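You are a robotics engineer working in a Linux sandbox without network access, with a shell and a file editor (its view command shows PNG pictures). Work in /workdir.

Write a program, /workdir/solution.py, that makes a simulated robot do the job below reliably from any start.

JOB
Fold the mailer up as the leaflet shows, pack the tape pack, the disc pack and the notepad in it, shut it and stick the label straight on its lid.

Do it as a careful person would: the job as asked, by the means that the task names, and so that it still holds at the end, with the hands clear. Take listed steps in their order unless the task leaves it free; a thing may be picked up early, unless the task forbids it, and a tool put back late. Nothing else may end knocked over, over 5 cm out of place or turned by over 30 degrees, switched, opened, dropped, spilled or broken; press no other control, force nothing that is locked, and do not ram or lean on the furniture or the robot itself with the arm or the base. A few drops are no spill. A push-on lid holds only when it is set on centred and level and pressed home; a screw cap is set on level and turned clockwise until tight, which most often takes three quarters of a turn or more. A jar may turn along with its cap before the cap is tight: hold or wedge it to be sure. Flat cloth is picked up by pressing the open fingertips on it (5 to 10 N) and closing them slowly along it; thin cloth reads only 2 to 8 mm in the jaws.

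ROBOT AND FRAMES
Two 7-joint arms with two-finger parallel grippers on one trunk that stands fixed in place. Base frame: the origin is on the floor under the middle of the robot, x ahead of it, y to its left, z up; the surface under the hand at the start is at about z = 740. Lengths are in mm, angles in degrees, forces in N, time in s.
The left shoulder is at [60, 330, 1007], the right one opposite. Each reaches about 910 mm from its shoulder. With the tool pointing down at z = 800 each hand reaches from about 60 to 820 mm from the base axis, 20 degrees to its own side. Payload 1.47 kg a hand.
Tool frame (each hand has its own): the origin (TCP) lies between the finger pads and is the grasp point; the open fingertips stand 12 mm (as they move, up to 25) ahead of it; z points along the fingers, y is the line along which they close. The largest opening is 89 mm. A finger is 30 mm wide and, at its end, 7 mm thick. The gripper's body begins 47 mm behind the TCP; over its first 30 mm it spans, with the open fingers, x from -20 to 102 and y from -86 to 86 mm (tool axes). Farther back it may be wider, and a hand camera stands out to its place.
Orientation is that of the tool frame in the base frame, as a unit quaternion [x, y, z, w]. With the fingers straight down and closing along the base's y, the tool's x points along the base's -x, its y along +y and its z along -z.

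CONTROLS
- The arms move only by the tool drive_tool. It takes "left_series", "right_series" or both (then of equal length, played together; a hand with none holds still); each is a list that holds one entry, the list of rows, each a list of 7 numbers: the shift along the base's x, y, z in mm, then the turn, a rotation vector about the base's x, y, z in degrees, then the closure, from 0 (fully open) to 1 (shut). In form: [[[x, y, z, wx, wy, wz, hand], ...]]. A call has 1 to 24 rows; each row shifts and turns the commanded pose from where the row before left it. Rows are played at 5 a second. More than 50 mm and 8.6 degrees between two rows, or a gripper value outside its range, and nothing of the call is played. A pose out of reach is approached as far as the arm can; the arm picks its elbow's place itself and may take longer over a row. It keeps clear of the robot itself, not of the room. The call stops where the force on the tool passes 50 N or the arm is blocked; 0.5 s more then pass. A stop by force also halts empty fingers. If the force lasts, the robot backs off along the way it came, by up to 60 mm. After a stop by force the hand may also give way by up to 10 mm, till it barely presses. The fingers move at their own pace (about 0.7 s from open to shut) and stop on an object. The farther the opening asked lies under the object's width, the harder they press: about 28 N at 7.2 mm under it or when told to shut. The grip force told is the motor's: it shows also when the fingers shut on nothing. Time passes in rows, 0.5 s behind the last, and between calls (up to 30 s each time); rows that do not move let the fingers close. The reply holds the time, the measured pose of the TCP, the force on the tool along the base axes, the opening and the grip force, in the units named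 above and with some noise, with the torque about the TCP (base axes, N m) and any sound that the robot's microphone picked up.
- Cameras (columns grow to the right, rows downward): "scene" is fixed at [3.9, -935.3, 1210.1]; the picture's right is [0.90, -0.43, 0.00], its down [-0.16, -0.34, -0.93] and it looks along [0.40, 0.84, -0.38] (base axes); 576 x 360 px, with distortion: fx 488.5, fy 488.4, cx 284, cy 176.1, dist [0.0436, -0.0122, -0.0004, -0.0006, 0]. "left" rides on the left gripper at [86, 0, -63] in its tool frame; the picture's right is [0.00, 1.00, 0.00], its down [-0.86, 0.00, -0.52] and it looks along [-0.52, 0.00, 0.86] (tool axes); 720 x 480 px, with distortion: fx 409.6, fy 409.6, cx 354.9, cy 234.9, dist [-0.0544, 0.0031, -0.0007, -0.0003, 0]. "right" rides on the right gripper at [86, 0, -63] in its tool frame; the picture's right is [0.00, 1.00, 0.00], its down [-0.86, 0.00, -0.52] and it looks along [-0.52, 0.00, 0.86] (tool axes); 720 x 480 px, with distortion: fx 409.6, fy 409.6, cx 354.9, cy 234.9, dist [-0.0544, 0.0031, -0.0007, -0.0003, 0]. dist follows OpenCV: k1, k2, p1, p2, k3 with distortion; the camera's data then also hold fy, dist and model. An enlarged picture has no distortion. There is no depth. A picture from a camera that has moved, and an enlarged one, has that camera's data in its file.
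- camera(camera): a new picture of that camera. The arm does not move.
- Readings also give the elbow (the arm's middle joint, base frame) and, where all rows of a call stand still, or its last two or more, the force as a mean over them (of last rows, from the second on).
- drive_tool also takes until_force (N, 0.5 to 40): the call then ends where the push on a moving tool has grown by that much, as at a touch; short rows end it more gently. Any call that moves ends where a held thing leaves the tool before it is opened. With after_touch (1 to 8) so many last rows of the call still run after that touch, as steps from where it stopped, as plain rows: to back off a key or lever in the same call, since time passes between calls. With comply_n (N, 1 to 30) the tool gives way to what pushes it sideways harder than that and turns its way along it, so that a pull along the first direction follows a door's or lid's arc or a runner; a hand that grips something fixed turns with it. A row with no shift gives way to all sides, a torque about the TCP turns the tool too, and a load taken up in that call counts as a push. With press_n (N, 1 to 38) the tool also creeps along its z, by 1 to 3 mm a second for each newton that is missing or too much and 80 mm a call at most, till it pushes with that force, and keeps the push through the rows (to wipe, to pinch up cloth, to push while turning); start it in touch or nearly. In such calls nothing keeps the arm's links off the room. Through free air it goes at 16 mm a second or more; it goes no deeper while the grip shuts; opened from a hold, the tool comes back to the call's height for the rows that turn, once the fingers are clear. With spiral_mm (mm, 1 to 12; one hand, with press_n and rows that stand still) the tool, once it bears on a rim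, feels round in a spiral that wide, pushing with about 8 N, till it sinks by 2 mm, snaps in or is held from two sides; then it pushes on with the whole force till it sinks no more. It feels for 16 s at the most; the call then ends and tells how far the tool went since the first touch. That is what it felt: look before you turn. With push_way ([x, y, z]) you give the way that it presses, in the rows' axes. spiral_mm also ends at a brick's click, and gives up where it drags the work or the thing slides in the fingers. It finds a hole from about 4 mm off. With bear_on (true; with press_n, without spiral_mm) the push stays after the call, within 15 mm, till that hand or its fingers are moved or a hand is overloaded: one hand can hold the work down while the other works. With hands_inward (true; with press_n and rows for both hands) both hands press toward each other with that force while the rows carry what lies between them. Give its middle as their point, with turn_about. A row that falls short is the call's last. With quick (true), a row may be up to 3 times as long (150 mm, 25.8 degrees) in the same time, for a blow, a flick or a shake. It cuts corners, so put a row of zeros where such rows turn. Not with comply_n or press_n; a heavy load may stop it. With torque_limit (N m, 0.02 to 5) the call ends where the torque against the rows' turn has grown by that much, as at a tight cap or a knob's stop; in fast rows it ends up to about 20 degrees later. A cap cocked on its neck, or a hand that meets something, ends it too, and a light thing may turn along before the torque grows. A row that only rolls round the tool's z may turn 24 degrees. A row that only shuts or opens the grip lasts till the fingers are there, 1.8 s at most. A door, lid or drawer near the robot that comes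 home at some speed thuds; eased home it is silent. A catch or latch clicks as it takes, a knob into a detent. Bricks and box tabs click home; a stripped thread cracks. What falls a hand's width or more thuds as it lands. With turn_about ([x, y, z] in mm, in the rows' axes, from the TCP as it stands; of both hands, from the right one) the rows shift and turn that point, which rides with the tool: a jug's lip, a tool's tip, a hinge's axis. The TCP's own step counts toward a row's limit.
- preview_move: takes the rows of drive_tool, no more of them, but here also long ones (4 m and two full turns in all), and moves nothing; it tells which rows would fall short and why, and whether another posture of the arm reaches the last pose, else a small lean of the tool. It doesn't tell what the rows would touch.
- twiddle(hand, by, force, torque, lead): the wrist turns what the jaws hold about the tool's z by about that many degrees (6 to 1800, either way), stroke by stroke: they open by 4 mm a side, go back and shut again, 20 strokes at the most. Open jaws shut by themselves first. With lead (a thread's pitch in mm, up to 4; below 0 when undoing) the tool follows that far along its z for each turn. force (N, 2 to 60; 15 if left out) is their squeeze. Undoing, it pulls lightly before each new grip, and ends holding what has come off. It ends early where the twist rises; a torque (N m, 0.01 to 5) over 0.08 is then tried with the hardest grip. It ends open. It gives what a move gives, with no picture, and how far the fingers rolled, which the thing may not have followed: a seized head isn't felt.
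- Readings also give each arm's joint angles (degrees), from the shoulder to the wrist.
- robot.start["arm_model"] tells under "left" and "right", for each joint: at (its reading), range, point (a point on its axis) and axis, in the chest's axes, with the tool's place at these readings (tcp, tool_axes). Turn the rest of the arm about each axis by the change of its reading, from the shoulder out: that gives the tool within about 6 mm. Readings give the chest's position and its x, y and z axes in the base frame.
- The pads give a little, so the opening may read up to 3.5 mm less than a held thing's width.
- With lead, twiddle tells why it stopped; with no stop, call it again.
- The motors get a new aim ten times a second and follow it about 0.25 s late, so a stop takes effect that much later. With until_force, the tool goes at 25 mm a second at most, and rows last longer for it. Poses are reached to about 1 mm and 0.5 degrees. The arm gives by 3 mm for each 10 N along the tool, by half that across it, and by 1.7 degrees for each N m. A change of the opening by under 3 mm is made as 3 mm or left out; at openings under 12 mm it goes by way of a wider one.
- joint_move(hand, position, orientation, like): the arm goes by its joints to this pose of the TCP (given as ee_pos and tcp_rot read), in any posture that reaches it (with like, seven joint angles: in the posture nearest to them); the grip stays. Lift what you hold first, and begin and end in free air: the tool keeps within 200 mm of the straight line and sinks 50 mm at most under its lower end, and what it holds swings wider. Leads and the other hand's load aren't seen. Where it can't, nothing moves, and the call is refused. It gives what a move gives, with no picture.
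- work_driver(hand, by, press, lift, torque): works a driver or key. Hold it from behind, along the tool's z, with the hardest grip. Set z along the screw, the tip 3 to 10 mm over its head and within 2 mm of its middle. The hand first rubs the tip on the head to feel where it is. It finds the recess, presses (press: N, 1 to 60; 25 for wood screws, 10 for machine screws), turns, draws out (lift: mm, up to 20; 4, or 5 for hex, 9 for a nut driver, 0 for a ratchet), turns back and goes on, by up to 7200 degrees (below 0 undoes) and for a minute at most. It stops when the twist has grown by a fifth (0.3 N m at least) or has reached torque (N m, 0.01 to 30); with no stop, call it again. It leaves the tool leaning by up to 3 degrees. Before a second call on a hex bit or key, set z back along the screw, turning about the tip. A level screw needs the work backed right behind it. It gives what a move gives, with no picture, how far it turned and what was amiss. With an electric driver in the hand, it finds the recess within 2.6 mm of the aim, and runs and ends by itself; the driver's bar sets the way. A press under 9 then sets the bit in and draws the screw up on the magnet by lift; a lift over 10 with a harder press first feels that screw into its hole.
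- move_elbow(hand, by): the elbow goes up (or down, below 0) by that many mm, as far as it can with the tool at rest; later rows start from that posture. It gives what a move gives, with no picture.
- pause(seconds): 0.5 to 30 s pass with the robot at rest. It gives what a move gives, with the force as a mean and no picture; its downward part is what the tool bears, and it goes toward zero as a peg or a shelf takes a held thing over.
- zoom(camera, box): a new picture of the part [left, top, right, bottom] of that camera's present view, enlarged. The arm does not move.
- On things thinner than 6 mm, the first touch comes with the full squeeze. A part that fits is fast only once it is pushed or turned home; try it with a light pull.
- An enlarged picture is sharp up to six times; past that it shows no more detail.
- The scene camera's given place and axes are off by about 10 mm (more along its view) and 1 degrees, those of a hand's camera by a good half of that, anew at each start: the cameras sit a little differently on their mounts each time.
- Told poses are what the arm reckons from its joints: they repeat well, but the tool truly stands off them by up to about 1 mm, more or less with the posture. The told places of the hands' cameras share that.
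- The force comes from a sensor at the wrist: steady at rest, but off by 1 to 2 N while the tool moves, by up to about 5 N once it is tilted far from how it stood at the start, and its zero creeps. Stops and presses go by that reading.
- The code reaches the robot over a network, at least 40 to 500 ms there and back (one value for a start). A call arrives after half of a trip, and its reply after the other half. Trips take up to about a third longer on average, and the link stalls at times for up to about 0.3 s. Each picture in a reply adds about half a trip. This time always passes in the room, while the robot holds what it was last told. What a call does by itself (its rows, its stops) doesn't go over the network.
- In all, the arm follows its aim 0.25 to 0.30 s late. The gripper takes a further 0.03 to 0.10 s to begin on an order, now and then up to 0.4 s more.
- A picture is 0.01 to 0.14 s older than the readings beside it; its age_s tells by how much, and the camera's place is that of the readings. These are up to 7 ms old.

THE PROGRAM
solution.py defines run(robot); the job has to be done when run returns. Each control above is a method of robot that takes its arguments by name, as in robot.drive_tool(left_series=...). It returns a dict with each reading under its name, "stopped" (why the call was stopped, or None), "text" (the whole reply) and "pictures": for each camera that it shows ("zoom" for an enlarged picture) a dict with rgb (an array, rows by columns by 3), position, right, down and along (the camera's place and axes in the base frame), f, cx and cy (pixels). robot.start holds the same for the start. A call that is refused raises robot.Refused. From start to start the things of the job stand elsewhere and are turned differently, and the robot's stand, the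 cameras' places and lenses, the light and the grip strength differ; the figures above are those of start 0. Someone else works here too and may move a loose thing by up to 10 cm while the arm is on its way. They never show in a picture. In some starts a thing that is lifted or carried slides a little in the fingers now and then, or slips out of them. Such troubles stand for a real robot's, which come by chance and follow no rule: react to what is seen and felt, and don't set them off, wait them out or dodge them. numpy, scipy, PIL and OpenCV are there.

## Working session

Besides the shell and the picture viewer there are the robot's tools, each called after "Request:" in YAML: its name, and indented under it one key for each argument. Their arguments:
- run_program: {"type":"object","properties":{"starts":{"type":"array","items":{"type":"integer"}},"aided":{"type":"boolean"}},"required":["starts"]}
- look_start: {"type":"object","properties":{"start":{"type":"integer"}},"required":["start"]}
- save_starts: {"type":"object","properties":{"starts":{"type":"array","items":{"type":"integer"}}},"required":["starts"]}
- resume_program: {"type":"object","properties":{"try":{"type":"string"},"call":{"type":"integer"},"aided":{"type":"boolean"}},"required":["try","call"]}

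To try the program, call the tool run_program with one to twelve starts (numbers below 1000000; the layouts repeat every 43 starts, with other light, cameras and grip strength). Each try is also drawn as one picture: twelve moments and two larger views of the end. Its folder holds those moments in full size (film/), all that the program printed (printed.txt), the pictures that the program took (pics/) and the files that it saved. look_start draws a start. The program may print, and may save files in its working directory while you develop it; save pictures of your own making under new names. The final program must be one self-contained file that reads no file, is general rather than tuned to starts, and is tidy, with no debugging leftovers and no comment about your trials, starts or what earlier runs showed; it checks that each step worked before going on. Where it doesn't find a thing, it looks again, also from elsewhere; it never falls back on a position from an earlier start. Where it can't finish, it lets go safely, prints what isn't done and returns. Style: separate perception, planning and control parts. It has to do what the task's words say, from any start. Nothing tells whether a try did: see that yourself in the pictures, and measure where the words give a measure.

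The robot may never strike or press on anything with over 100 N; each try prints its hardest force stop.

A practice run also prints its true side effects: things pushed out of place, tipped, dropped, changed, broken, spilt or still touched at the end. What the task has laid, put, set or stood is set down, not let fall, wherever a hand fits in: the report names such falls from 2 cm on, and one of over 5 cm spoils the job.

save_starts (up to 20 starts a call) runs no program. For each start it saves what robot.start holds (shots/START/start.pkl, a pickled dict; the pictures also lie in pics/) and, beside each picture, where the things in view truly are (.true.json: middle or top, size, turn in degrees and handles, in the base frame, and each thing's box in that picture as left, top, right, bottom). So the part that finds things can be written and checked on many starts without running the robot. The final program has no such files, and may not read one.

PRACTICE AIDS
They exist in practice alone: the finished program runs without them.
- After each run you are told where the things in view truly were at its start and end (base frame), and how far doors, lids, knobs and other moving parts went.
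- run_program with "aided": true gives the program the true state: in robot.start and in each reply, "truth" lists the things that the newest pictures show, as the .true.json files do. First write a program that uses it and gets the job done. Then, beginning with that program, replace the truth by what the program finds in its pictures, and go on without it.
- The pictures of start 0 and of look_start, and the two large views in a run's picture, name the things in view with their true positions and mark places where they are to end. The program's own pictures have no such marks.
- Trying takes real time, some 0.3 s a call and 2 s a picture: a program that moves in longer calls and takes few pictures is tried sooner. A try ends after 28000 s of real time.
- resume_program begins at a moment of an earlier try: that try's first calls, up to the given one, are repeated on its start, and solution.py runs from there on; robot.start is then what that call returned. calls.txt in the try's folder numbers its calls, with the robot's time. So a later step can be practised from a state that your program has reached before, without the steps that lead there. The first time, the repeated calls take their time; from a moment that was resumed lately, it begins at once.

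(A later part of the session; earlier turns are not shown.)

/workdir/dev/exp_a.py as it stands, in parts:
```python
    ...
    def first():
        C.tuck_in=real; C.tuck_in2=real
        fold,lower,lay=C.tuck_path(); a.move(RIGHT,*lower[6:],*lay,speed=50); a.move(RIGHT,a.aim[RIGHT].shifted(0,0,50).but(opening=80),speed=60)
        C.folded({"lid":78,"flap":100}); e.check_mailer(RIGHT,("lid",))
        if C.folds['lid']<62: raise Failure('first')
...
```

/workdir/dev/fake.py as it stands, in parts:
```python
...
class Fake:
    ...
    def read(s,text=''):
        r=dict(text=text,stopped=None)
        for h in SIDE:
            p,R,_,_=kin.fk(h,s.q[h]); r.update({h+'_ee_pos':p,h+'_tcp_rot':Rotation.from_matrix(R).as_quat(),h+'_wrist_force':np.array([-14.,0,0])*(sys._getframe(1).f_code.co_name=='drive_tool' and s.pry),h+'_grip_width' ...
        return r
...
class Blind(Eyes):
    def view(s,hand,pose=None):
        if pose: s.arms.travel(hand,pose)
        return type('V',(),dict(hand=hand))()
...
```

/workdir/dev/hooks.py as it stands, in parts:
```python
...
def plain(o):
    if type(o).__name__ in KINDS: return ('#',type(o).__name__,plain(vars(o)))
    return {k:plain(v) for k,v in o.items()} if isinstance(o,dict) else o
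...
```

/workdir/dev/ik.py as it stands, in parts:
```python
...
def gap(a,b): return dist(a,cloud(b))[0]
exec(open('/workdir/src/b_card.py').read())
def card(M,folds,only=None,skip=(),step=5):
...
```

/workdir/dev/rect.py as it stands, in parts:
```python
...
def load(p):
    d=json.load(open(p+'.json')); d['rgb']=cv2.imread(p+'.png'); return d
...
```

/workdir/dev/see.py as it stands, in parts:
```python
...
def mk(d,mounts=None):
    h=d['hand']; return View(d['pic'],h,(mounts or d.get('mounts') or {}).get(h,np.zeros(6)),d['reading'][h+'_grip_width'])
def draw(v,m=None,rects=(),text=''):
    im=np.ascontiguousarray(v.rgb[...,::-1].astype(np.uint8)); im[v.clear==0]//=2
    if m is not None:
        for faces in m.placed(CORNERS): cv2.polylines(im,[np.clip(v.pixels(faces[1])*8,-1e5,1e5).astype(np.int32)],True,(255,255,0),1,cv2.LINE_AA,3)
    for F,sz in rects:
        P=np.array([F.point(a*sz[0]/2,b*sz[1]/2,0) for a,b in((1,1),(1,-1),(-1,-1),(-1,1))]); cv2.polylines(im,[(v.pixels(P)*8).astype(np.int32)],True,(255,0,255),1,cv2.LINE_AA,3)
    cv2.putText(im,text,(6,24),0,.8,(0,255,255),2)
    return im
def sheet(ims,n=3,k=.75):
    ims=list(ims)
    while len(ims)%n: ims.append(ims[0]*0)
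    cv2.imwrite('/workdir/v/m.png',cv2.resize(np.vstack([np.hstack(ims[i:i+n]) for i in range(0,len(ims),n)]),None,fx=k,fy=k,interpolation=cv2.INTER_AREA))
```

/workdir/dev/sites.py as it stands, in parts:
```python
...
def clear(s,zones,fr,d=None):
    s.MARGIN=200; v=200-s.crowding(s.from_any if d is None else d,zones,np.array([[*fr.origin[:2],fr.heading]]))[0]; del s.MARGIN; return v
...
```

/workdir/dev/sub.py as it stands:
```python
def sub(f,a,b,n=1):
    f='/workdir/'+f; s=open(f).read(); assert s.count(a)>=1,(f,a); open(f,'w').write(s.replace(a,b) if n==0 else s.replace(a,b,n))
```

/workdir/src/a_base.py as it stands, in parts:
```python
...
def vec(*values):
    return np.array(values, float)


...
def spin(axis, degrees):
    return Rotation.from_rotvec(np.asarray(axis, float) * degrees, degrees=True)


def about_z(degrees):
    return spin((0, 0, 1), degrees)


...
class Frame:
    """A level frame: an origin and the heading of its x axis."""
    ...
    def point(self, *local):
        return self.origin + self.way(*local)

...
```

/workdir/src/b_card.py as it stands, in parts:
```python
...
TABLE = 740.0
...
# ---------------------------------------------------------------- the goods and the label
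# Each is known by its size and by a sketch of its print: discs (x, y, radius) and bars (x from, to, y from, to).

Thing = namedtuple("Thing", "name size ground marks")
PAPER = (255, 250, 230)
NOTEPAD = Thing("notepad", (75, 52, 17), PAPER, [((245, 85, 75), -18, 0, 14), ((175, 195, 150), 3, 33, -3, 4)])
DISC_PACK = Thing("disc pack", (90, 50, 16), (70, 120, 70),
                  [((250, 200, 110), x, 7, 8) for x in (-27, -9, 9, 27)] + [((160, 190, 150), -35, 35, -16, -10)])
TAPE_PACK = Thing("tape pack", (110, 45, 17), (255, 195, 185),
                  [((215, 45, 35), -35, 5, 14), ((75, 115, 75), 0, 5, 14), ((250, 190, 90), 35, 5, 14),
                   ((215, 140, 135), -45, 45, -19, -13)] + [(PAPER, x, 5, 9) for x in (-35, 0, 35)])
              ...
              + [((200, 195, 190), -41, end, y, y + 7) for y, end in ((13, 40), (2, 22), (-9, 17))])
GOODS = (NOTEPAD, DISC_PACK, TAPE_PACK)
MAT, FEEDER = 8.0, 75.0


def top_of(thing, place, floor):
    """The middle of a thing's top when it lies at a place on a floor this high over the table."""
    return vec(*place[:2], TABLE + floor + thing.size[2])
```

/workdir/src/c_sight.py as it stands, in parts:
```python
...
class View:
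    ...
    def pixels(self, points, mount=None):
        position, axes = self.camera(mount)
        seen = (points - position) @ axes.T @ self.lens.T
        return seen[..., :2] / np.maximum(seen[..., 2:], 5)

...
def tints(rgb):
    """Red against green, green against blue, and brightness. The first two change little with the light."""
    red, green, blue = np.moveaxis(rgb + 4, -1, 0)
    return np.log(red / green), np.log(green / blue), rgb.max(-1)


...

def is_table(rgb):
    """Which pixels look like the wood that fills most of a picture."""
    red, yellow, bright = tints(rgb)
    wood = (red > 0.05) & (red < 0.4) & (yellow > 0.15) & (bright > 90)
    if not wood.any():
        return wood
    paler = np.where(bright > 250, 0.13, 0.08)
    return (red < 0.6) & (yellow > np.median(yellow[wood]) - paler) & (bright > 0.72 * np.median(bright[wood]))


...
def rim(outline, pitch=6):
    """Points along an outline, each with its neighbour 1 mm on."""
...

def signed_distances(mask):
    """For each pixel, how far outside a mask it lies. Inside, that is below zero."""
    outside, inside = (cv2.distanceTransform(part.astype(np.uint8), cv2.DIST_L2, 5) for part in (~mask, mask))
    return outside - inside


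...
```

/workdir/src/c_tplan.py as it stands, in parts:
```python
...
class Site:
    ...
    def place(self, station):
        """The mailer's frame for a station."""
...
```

```bash
cd /workdir; cat src/g_shut.py | sed -n 1,130p; grep -n "check_tray" src/*.py
```

```text
# ---------------------------------------------------------------- control: shutting the lid

class Closer(Work):
    """Creases the lid's flap and wings and tucks them into the tray."""

    HINGE_Z = WALL + CARD / 2

    def flap_grip(self, angle, opening=0.0):
        """The pose of the left hand on the flap when that is folded by this angle."""
        upright = self.box.pose(LEFT, (HALF_DEPTH, 64, 228), 270, (0, 66), opening)
        return upright.turned(self.box.point(HALF_DEPTH, 0, self.HINGE_Z + LID), spin(self.box.way(0, -1, 0), angle))

    def crease_flap(self, top=105, rest=50):
        arms, ready = self.arms, self.flap_grip(0, 60)
        arms.move(LEFT, ready.backed(60).shifted(self.box.way(-120, 60, 0)), ready.backed(60))
        arms.move(LEFT, ready, self.flap_grip(0), self.flap_grip(0), speed=80)
        self.must_hold(LEFT, "lid's flap")
        arms.move(LEFT, *map(self.flap_grip, steps(0, top, 6)), speed=80)
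        arms.move(LEFT, *map(self.flap_grip, steps(top, rest, 6)), speed=80)
        arms.move(LEFT, self.flap_grip(rest, 50), speed=40)
        arms.move(LEFT, arms.aim[LEFT].backed(110))
        self.folded({"flap": rest})

    def wing_push(self, hand, angle):
        """The shut fingers on the outside of a wing that is folded by this angle."""
        side, radius = SIDE[hand], 40
        x = HALF_DEPTH - radius * sin(angle) + np.interp(angle, (0, 90, 150), (14, 0, -6))
        y = 92 + radius * cos(angle) + 10 * sin(angle)
        return self.box.pose(hand, (x, side * y, 116), 270, (np.interp(angle, (30, 140), (0, -28)), side * 52))

    def crease_wing(self, hand, top=163):
        arms = self.arms
        start = self.wing_push(hand, 0).shifted(self.box.way(16, 0, 0))
        arms.move(hand, start.backed(70), start)
        arms.move(hand, *[self.wing_push(hand, angle) for angle in steps(0, top, 8)], speed=70)
        arms.wait(8)
        arms.move(hand, *[self.wing_push(hand, angle) for angle in steps(top, 70, 10)], speed=70)
        arms.move(hand, arms.aim[hand].backed(70))
        self.folded({f"{hand} wing": 93})

    def on_lid(self, lid):
        """The point on the lid's outside that the rear finger bears on."""
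        radius = LID - 62
        return vec(HALF_DEPTH - radius * sin(lid) + 2 * cos(lid), 0, self.HINGE_Z + radius * cos(lid) + 2 * sin(lid))

    def on_flap(self, lid, flap):
        """The point on the flap's outside that the front finger bears on."""
        edge = vec(HALF_DEPTH - LID * sin(lid), 0, self.HINGE_Z + LID * cos(lid))
        return edge + 46 * vec(-sin(lid + flap), 0, cos(lid + flap)) + 2 * vec(cos(lid + flap), 0, sin(lid + flap))

    def cage(self, lid, flap=122):
        """The right hand astride lid and flap, which keeps the flap folded well under."""
        front, rear = self.on_flap(lid, flap), self.on_lid(lid)
        span = rear - front
        lean = np.degrees(np.arctan2(-span[2], span[0]))
        return self.box.pose(RIGHT, (front + rear) / 2, 270, (lean, 0), np.linalg.norm(span))

    def tuck_path(self):
        """The right hand's way in three legs: fold the flap under, bring it into the tray, lay the lid down."""
        box, last, first = self.box, self.cage(62), np.clip(self.folds["lid"], 0, 45)
        lean = box.local(box.origin + vec(*last.lean, 0))[0]
        hinge, leaning = box.point(HALF_DEPTH, 0, self.HINGE_Z), spin(box.way(0, -1, 0), first)
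        fold = [box.pad_pose(RIGHT, self.on_flap(max(flap - 70, 0) / 8, flap), (1, 0, 0), 270, (22, 0), 62)
                .turned(hinge, leaning) for flap in steps(30, 112, 8)]
        lower = [self.cage(lid) for lid in steps(first + 12, 62, 4)]
        lay = [box.pad_pose(RIGHT, self.on_lid(lid), (-1, 0, 0), 270, (np.interp(lid, (62, 76), (lean, 0)), 0),
                            np.interp(lid, (62, 76), (last.opening, 68))) for lid in steps(62, 90, 3)]
        return fold, lower, lay

    def crease_flap_and_wings(self):
        arms = self.arms
        self.check_tray()
        arms.travel(LEFT, self.box.pose(LEFT, (-60, 240, 240), 270))
        self.take_wall(RIGHT)
        if not self.folds.get("flap"):
            self.crease_flap()
        self.crease_wing(LEFT)
        self.leave_wall(RIGHT)
        arms.travel(RIGHT, self.box.pose(RIGHT, (-60, -240, 240), 270))
        self.take_wall(LEFT)
        self.crease_wing(RIGHT)
        self.leave_wall(LEFT)
        arms.park(LEFT)
        view = self.eyes.check_mailer(RIGHT, ("lid", "flap"))
        if not all(is_folded(view, self.eyes.mailer, f"{hand} wing") for hand in SIDE):
            raise Failure("the lid's wings do not stay folded")

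    def hold_tray(self):
        """Bear on the left wall's outer edge, since the tray is too light to stay put while lid and flap are bent."""
        arms, above = self.arms, self.box.pose(LEFT, (-15, 110, 85), 270, (0, 25))
        arms.travel(LEFT, above.backed(70))
        arms.move(LEFT, above, speed=80)
        self.hold_down(22)
        if arms.aim[LEFT].tip[2] < TABLE + WALL - 10:
            raise Failure("the left hand slipped off the side wall")

    def tuck_in(self):
        arms = self.arms
        self.hold_tray()
        fold, lower, lay = self.tuck_path()
        arms.travel(RIGHT, fold[0].shifted(0, 0, 40))
        arms.move(RIGHT, *fold, speed=60)
        arms.move(RIGHT, *lower, *lay, speed=50)
        arms.move(RIGHT, arms.aim[RIGHT].shifted(0, 0, 50).but(opening=80), speed=60)
        arms.ease_off(LEFT)
        arms.move(LEFT, arms.aim[LEFT].backed(90))
        arms.park(LEFT)
        self.folded({"lid": 78, "flap": 100})
        self.eyes.check_mailer(RIGHT, ("lid",))
        if self.folds["lid"] < 62:
            raise Failure("the lid's flap did not go into the mailer")

    def shut(self):
        arms = self.arms
        for step in (self.crease_flap_and_wings, self.tuck_in):
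            self.insist(step, ("lid", "flap"))
        for force in (12, 16, 20):
            arms.move(RIGHT, self.box.pose(RIGHT, (-40, 0, 130), 180, opening=70))
            arms.move(RIGHT, self.box.pose(RIGHT, (-40, 0, 80), 180, opening=70), speed=30)
            arms.press(RIGHT, [arms.aim[RIGHT]] * 10, (0, 0, -1), force)
            home = arms.aim[RIGHT].tip[2] < TABLE + WALL + CARD
            arms.shift(RIGHT, 0, 0, 40, speed=40)
            self.folded({"lid": 86, "flap": 90})
            self.eyes.check_mailer(RIGHT, ("lid",))
            if home and self.folds["lid"] > 81:
                self.folded({"lid": 91})
                return
        raise Failure("the lid does not stay shut")
src/d_eyes.py:181:    def check_tray(self):
src/e_fold.py:336:        self.check_tray()
src/f_pack.py:68:        place = (self.eyes.spot(self.check_tray(), thing, self.box.origin, 70, (floor,))
src/g_shut.py:74:        self.check_tray()
```

```bash
cd /workdir; cat > dev/tint2.py <<'E'
exec(open('dev/see.py').read())
# relative colour of each thing's ground against the table, as log channel ratios
S={}
def add(k,v): S.setdefault(k,[]).append(v)
for f in sorted(glob.glob('runs/08[346]*/look_*pick*')+glob.glob('runs/08[346]*/look_*check_tray*')+glob.glob('runs/08[67]*/look_*run*')):
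    d=pickle.load(open(f,'rb')); v=mk(d); rgb=cv2.GaussianBlur(v.rgb,(0,0),1); r,y,b=tints(rgb)
    wood=(r>0.05)&(r<0.4)&(y>0.15)&(b>90)&(v.clear>0)
    if wood.mean()<.15: continue
    blue=np.log(rgb[...,2]+4)
    Z=np.stack([r,y,blue],-1); Z=Z-np.median(Z[wood],0)
    def at(k,P):
        p=v.pixels(np.array(P)).round().astype(int); p=p[(p[:,0]>2)&(p[:,0]<717)&(p[:,1]>2)&(p[:,1]<477)]; p=p[v.clear[p[:,1],p[:,0]]>0]
        if len(p)>=4: add(k,np.median(Z[p[:,1],p[:,0]],0))
    inb=[g for g in GOODS if g.name in d['T'] and d['T'][g.name]['centre'][1]<60]
    for g in GOODS:
        T=d['T'].get(g.name)
        if not T or T.get('tilt',0) not in(0,180) or (g in inb and g is not inb[-1]): continue
        F=Frame(np.array(T['centre'])+(0,0,g.size[2]/2),T['yaw']); a,c=g.size[0]/2-5,g.size[1]/2-4
        at(g.name+(' in' if g in inb else ' down' if T.get('tilt')==180 else ''),[F.point(x,s*c,0) for x in np.linspace(-a,a,9) for s in(1,-1)])
    T=d['T'].get('goods board')
    if T: F=Frame(np.array(T['centre'])+(0,0,4),T['yaw']); at('mat',[F.point(s*66,x,0) for x in np.linspace(-140,140,9) for s in(1,-1)])
    add('woodlo',np.percentile(Z[wood],1,0)); add('woodhi',np.percentile(Z[wood],99,0))
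np.set_printoptions(precision=2)
for k,v in sorted(S.items()): v=np.array(v); print('%-14s %3d'%(k,len(v)),*[np.percentile(v[:,i],(0,5,50,95,100)) for i in range(3)])
E
python3 dev/tint2.py
```

```text
disc pack      110 [-0.87 -0.84 -0.78 -0.61 -0.34] [-0.17  0.04  0.13  0.15  0.18] [-1.02 -0.79 -0.63 -0.44  0.05]
disc pack in    26 [-0.56 -0.55 -0.5  -0.42 -0.4 ] [0.01 0.01 0.03 0.07 0.07] [-0.57 -0.53 -0.48 -0.37 -0.37]
mat            161 [-0.26 -0.25 -0.24 -0.22 -0.22] [-0.32 -0.31 -0.3  -0.27 -0.25] [0.04 0.13 0.41 0.56 0.61]
notepad         59 [-0.23 -0.21 -0.11 -0.09 -0.09] [-0.33 -0.22 -0.2  -0.16 -0.15] [0.01 0.17 0.5  0.62 0.68]
notepad down     3 [-0.14 -0.14 -0.13 -0.1  -0.1 ] [-0.19 -0.19 -0.19 -0.19 -0.19] [0.28 0.3  0.45 0.45 0.45]
notepad in      29 [-0.23 -0.22 -0.18 -0.12 -0.11] [-0.3  -0.28 -0.23 -0.2  -0.19] [0.49 0.5  0.57 0.59 0.76]
tape pack      127 [-0.08  0.    0.08  0.11  0.15] [-0.32 -0.31 -0.3  -0.27 -0.26] [-0.12  0.1   0.48  0.6   0.73]
tape pack in    42 [-0.08 -0.06  0.    0.07  0.1 ] [-0.28 -0.27 -0.26 -0.25 -0.24] [0.09 0.27 0.4  0.44 0.45]
woodhi         279 [0.05 0.07 0.08 0.14 0.19] [0.05 0.06 0.35 0.66 0.85] [0.12 0.16 0.35 0.58 0.67]
woodlo         279 [-0.2  -0.15 -0.11 -0.03 -0.03] [-0.25 -0.23 -0.16 -0.07 -0.06] [-1.39 -1.11 -0.71 -0.54 -0.41]
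```

```bash
cd /workdir; cp -r src v/src_087; cat > v/e.py <<'E'
exec(open('dev/sub.py').read())
sub('src/b_card.py','''# Each is known by its size and by a sketch of its print: discs (x, y, radius) and bars (x from, to, y from, to).
''','''# Each is known by its size and by a sketch of its print: discs (x, y, radius) and bars (x from, to, y from, to).
# The backs and sides of the goods are plain. These are known by how their tints differ from the table's.
''')
sub('src/b_card.py','''GOODS = (NOTEPAD, DISC_PACK, TAPE_PACK)
''','''GOODS = (NOTEPAD, DISC_PACK, TAPE_PACK)
PLAIN = {"notepad": (-0.15, -0.23), "disc pack": (-0.65, 0.08), "tape pack": (0.05, -0.28),
         "table": (-0.02, -0.03), "card": (0.55, -0.15)}
''')
sub('src/c_sight.py','''def is_table(rgb):
    """Which pixels look like the wood that fills most of a picture."""
    red, yellow, bright = tints(rgb)
    wood = (red > 0.05) & (red < 0.4) & (yellow > 0.15) & (bright > 90)
    if not wood.any():
''','''def is_wood(red, yellow, bright):
    return (red > 0.05) & (red < 0.4) & (yellow > 0.15) & (bright > 90)


def is_table(rgb):
    """Which pixels look like the wood that fills most of a picture."""
    red, yellow, bright = tints(rgb)
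    wood = is_wood(red, yellow, bright)
    if not wood.any():
''')
sub('src/c_sight.py','''def signed_distances(mask):''','''Lie = namedtuple("Lie", "place tilt")


def corners_of(thing, lie):
    """The corners of a thing whose level place is tilted about the middle of its top."""
    signs = [(x, y, z) for x in (-0.5, 0.5) for y in (-0.5, 0.5) for z in (0, -1)]
    return lie.place.origin + (lie.tilt * about_z(lie.place.heading)).apply(vec(*thing.size) * signs)


def plain_outline(view, thing, near, radius):
    """Pixels round the largest patch near a point that has a thing's colour and is not too large for it, or None."""
    red, yellow, bright = tints(cv2.GaussianBlur(view.rgb, (0, 0), 1))
    wood = is_wood(red, yellow, bright)
    if not wood.any():
        return None
    red, yellow = red - np.median(red[wood]), yellow - np.median(yellow[wood])
    nearest = np.argmin([np.hypot(red - its_red, yellow - its_yellow) for its_red, its_yellow in PLAIN.values()], 0)
    mask = ((nearest == list(PLAIN).index(thing.name)) & (bright > 40)) * view.clear
    mask = cv2.morphologyEx(cv2.morphologyEx(mask, cv2.MORPH_CLOSE, np.ones((3, 3))), cv2.MORPH_OPEN, np.ones((3, 3)))
    whole = thing.size[0] * thing.size[1] * (view.lens[0, 0] / (view.told[0][2] - TABLE)) ** 2
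    hulls = [cv2.convexHull(outline)[:, 0]
             for outline in cv2.findContours(mask, cv2.RETR_EXTERNAL, cv2.CHAIN_APPROX_SIMPLE)[0]
             if 0.2 < cv2.contourArea(outline) / whole < 2.2]
    hulls = [hull for hull in hulls if np.linalg.norm((view.points(hull, TABLE).mean(0) - near)[:2]) < radius]
    return rim(max(hulls, key=cv2.contourArea), 4)[:, 0] if hulls else None


def beyond_hull(pixels, corners):
    """How far pixels lie outside the convex hull of some corners. Inside, that is below zero."""
    hull = corners[cv2.convexHull(corners.astype(np.float32), returnPoints=False)[:, 0]]
    outward = (np.roll(hull, -1, 0) - hull)[:, ::-1] * (1, -1)
    outward /= np.linalg.norm(outward, axis=1, keepdims=True) + 1e-9
    return (pixels @ outward.T - (hull * outward).sum(1)).max(1)


def find_fallen(views, thing, near, radius):
    """How a thing lies near a point, whichever way up and however tilted, by its outline in several pictures."""
    seen = [(view, outline) for view in views if (outline := plain_outline(view, thing, near, radius)) is not None]
    if len(seen) < 2:
        return None

    def lie_of(values):
        return Lie(Frame(values[:3], values[3]), spin((*values[4:], 0), 1))

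    def misses(values):
        """Where the outline falls short of the thing, the mailer may be hiding it, so that counts for less."""
        corners = corners_of(thing, lie_of(values))
        beyond = np.concatenate([beyond_hull(outline, view.pixels(corners)) for view, outline in seen])
        return np.where(beyond > 0, beyond, 2 * np.tanh(beyond / 2) + beyond / 20)

    def guess(height):
        return [view.points(outline, TABLE + height) for view, outline in seen]

    height = min(range(10, 110, 5), key=lambda height: np.std([points.mean(0) for points in guess(height)], 0).sum())
    points = np.concatenate(guess(height))
    along = np.linalg.svd(points - points.mean(0), full_matrices=False)[2][0]
    heading = np.degrees(np.arctan2(along[1], along[0]))
    tilts = [about_z(heading + turn).apply((tilt, 0, 0))[:2]
             for tilt, turn in ((0, 0), (35, 0), (35, 90), (35, 180), (35, 270), (80, 0))]
    fit = min((least_squares(misses, (*points.mean(0), heading, *tilt), loss="soft_l1", max_nfev=40)
               for tilt in tilts), key=lambda fit: fit.cost)
    return lie_of(fit.x) if np.mean(abs(fit.fun) < 1.5) > 0.6 else None


def signed_distances(mask):''')
E
python3 v/e.py; cat > dev/fall.py <<'E'
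exec(open('/workdir/dev/see.py').read())
ims=[]
fs=sorted(glob.glob(f'runs/{sys.argv[1]}*/look_*{sys.argv[2]}*.pkl'))
for k in range(0,len(fs),3):
    ds=[pickle.load(open(f,'rb')) for f in fs[k:k+3]]; vs=[mk(d) for d in ds]; thing=GOODS[eval(sys.argv[3])[k//3]]
    T=ds[-1]['T'][thing.name]; t0=time.time(); lie=find_fallen(vs,thing,np.array(T['centre'])+(40,30,0),170)
    print(thing.name,T['centre'],T['yaw'],T['tilt'],lie and (corners_of(thing,lie).mean(0),round(lie.place.heading,1),lie.tilt.as_rotvec(degrees=True)),round(time.time()-t0,1))
    for v in vs:
        im=draw(v); o=plain_outline(v,thing,np.array(T['centre']),170)
        if o is not None:
            for p in o: im[int(p[1]),int(p[0])]=(255,0,0)
        if lie:
            for p in v.pixels(corners_of(thing,lie)): cv2.circle(im,tuple(map(int,p)),2,(0,255,255),-1)
        c=v.pixels(np.array(T['centre'])).astype(int); c=np.clip(c,(120,100),(600,380)); ims.append(im[c[1]-100:c[1]+100,c[0]-120:c[0]+120])
sheet(ims,3,1.6)
E
python3 dev/fall.py 087 run "(0,1)"
```

```text
notepad [436.0, 28.0, 748.0] -166.0 0 (array([434.8,  28.5, 747.9]), 14.1, array([0.2, 1.6, 0. ])) 0.3
disc pack [463.0, 41.0, 748.0] -172.0 180 (array([462.9,  40.9, 744.6]), 7.8, array([3. , 2.6, 0. ])) 0.3
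```

View /workdir/v/m.png

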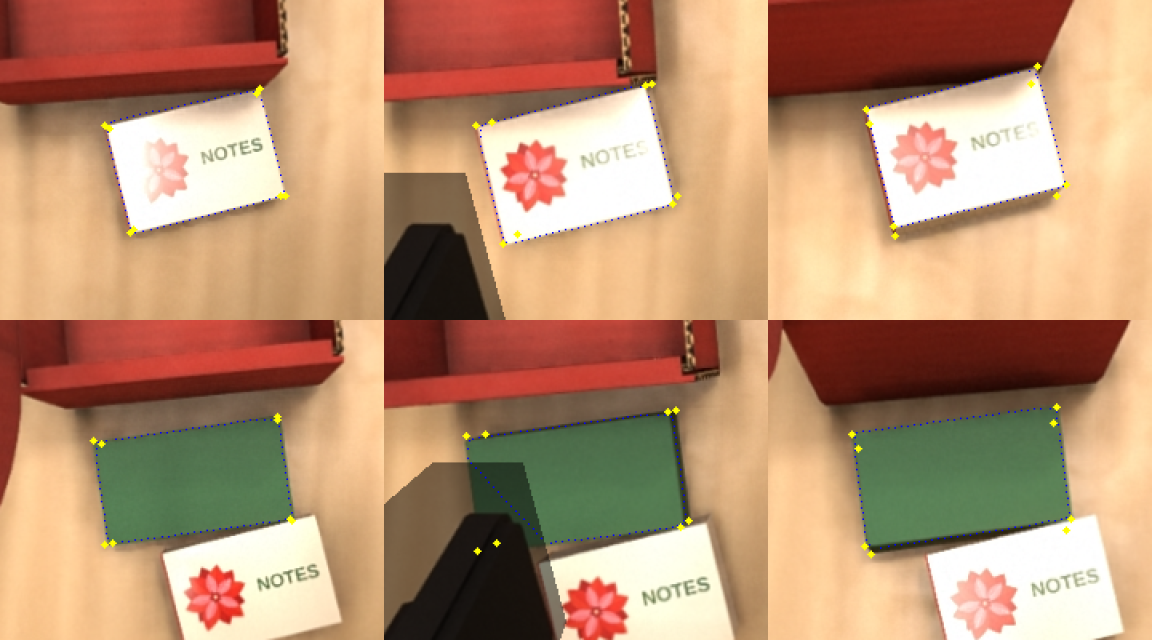

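```bash
cd /workdir; cat > v/e.py <<'E'
exec(open('dev/sub.py').read())
sub('src/c_sight.py','''    """The corners of a thing whose level place is tilted about the middle of its top."""
    signs = [(x, y, z) for x in (-0.5, 0.5) for y in (-0.5, 0.5) for z in (0, -1)]''','''    """The corners of a thing whose level place is tilted about the middle of its top. Those of the top come first."""
    signs = [(x, y, z) for z in (0, -1) for x in (-0.5, 0.5) for y in (-0.5, 0.5)]''')
sub('src/c_sight.py','''        """Where the outline falls short of the thing, the mailer may be hiding it, so that counts for less."""
        corners = corners_of(thing, lie_of(values))
        beyond = np.concatenate([beyond_hull(outline, view.pixels(corners)) for view, outline in seen])
        return np.where(beyond > 0, beyond, 2 * np.tanh(beyond / 2) + beyond / 20)
''','''        """An outline may leave out the shaded sides, and even some of the top where the mailer hides it."""
        corners = corners_of(thing, lie_of(values))
        whole, top = (np.concatenate([beyond_hull(outline, view.pixels(part)) for view, outline in seen])
                      for part in (corners, corners[:4]))
        short = np.minimum(top, 0)
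        return np.r_[np.maximum(whole, 0) + 2 * np.tanh(short / 2) + short / 20, np.minimum(corners[:, 2] - TABLE, 0)]
''')
E
python3 v/e.py; python3 dev/fall.py 087 run "(0,1)"; cat > dev/fall2.py <<'E'
exec(open('/workdir/dev/see.py').read())
S={}; ims=[]
for f in sorted(glob.glob('runs/08[34]*/look_*check_tray*')+glob.glob('runs/08[56]*/look_*run*')+glob.glob('runs/08[34]*/look_*is_packed*')):
    d=pickle.load(open(f,'rb')); v=mk(d); M=d['T']['mailer']['centre']; near=np.array(M)+(-10,100,0)
    inb=[g for g in GOODS if g.name in d['T'] and np.linalg.norm((d['T'][g.name]['centre']-near)[:2])<170]
    for g in GOODS:
        o=plain_outline(v,g,near,170)
        if g not in inb:
            S.setdefault(g.name+' false',[]).append(o is not None); bad=o is not None
        elif g is inb[-1]:
            T=d['T'][g.name]
            if T['tilt'] not in(0,180): continue
            c=corners_of(g,Lie(Frame(np.array(T['centre'])+(0,0,8.5),T['yaw']),spin((0,0,1),0)))
            q=0 if o is None else np.mean((beyond_hull(o,v.pixels(c))<2.5)&(beyond_hull(o,v.pixels(c[:4]))>-2.5))
            S.setdefault(g.name,[]).append(round(q,2)); bad=q<.6
        else: continue
        if bad and len(ims)<12:
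            im=draw(v,text=f[5:17]+g.name)
            if o is not None:
                for p in o: cv2.circle(im,tuple(map(int,p)),1,(255,0,0),-1)
            ims.append(im)
for k,v in S.items(): print(k,len(v),np.mean(v).round(2),np.sort(v)[:12] if 'false' not in k else '')
if ims: sheet(ims,4,.5)
E
python3 dev/fall2.py
```

```text
notepad [436.0, 28.0, 748.0] -166.0 0 (array([434.8,  28.5, 747.9]), 14.2, array([0.7, 0.3, 0. ])) 0.4
disc pack [463.0, 41.0, 748.0] -172.0 180 (array([462.6,  40.6, 744. ]), 8.0, array([-1.7,  2.4,  0. ])) 0.4
notepad false 26 0.15 
disc pack false 52 0.0 
tape pack false 85 0.0 
notepad 26 0.78 [0.  0.  0.  0.  0.7 0.7 0.8 0.8 0.8 0.8 0.9 0.9]
disc pack 25 0.66 [0.  0.5 0.5 0.5 0.5 0.5 0.5 0.5 0.5 0.6 0.6 0.6]
tape pack 43 0.65 [0.  0.  0.  0.  0.  0.2 0.3 0.4 0.4 0.6 0.6 0.6]
```

View /workdir/v/m.png

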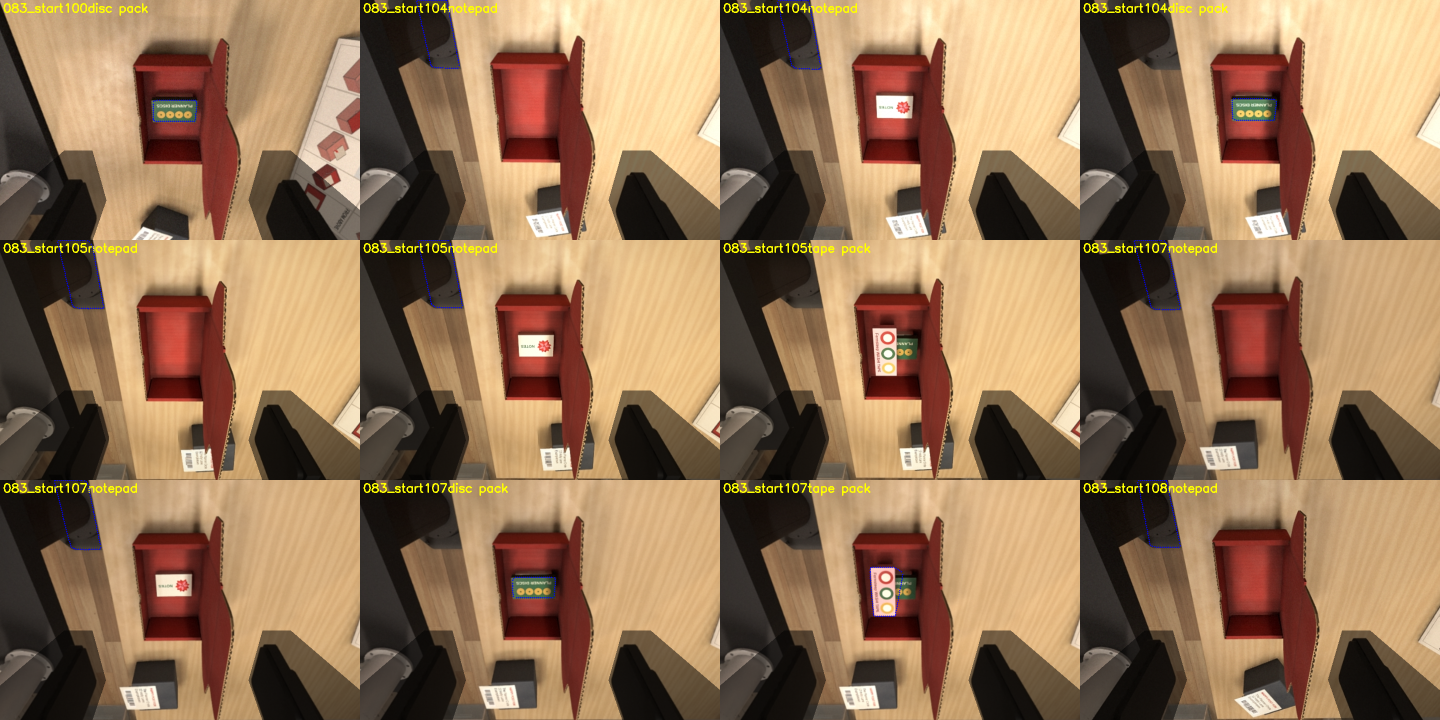

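```bash
cd /workdir; cat > v/e.py <<'E'
exec(open('dev/sub.py').read())
sub('src/b_card.py','''# The backs and sides of the goods are plain. These are known by how their tints differ from the table's.
''','')
sub('src/b_card.py','''PLAIN = {"notepad": (-0.15, -0.23), "disc pack": (-0.65, 0.08), "tape pack": (0.05, -0.28),
         "table": (-0.02, -0.03), "card": (0.55, -0.15)}
MAT, FEEDER = 8.0, 75.0
''','''MAT, FEEDER = 8.0, 75.0

# The backs and sides of the goods are plain: the least and the most by which their tints differ from the table's.
PLAIN = {NOTEPAD.name: ((-0.32, -0.45, -110), (-0.05, -0.12, 255)),
         DISC_PACK.name: ((-1.5, -0.3, -255), (-0.3, 0.5, 255)),
         TAPE_PACK.name: ((-0.2, -0.45, -110), (0.35, -0.17, 255))}
''')
sub('src/c_sight.py','''    red, yellow, bright = tints(cv2.GaussianBlur(view.rgb, (0, 0), 1))
    wood = is_wood(red, yellow, bright)
    if not wood.any():
        return None
    red, yellow = red - np.median(red[wood]), yellow - np.median(yellow[wood])
    nearest = np.argmin([np.hypot(red - its_red, yellow - its_yellow) for its_red, its_yellow in PLAIN.values()], 0)
    mask = ((nearest == list(PLAIN).index(thing.name)) & (bright > 40)) * view.clear
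    mask = cv2.morphologyEx(cv2.morphologyEx(mask, cv2.MORPH_CLOSE, np.ones((3, 3))), cv2.MORPH_OPEN, np.ones((3, 3)))
''','''    colours = tints(cv2.GaussianBlur(view.rgb, (0, 0), 0.8))
    wood = is_wood(*colours)
    if not wood.any():
        return None
    mask = cv2.inRange(cv2.merge([tint - np.median(tint[wood]) for tint in colours]), *PLAIN[thing.name])
    mask = cv2.morphologyEx(mask * view.clear * (colours[2] > 30), cv2.MORPH_OPEN, np.ones((2, 2)))
''')
sub('src/c_sight.py','''        short = np.minimum(top, 0)
        return np.r_[np.maximum(whole, 0) + 2 * np.tanh(short / 2) + short / 20, np.minimum(corners[:, 2] - TABLE, 0)]
''','''        short, sunk = np.minimum(top + 0.5, 0), np.minimum(corners[:, 2] - TABLE, 0)
        return np.r_[np.maximum(whole + 0.5, 0) + 2 * np.tanh(short / 2) + short / 20, 5 * sunk]
''')
E
python3 v/e.py; sed -i 's/np.ones((2, 2)))$/np.ones((3, 3)))/' src/c_sight.py; python3 dev/fall.py 087 run "(0,1)"; sed -i 's/sheet(ims,4,.5)/sheet(ims,6,1)/; s/ims.append(im)$/ims.append(cv2.putText(im[100:340,220:460].copy(),f[9:17]+g.name,(2,14),0,.5,(0,255,255),1))/; s/len(ims)<12/len(ims)<18/' dev/fall2.py; python3 dev/fall2.py
```

```text
notepad [436.0, 28.0, 748.0] -166.0 0 (array([434.8,  28.5, 749.3]), 14.1, array([1.7, 0.5, 0. ])) 0.4
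disc pack [463.0, 41.0, 748.0] -172.0 180 (array([462.6,  40.9, 747.3]), 8.2, array([1.4, 0.3, 0. ])) 0.3
notepad false 26 0.0 
disc pack false 52 0.0 
tape pack false 85 0.29 
notepad 26 0.92 [0.6 0.7 0.8 0.8 0.8 0.8 0.8 0.8 0.8 0.9 0.9 1. ]
disc pack 25 0.76 [0.5 0.5 0.6 0.6 0.6 0.6 0.6 0.6 0.7 0.7 0.7 0.7]
tape pack 43 0.89 [0.4 0.4 0.7 0.7 0.7 0.7 0.7 0.7 0.7 0.8 0.8 0.8]
```

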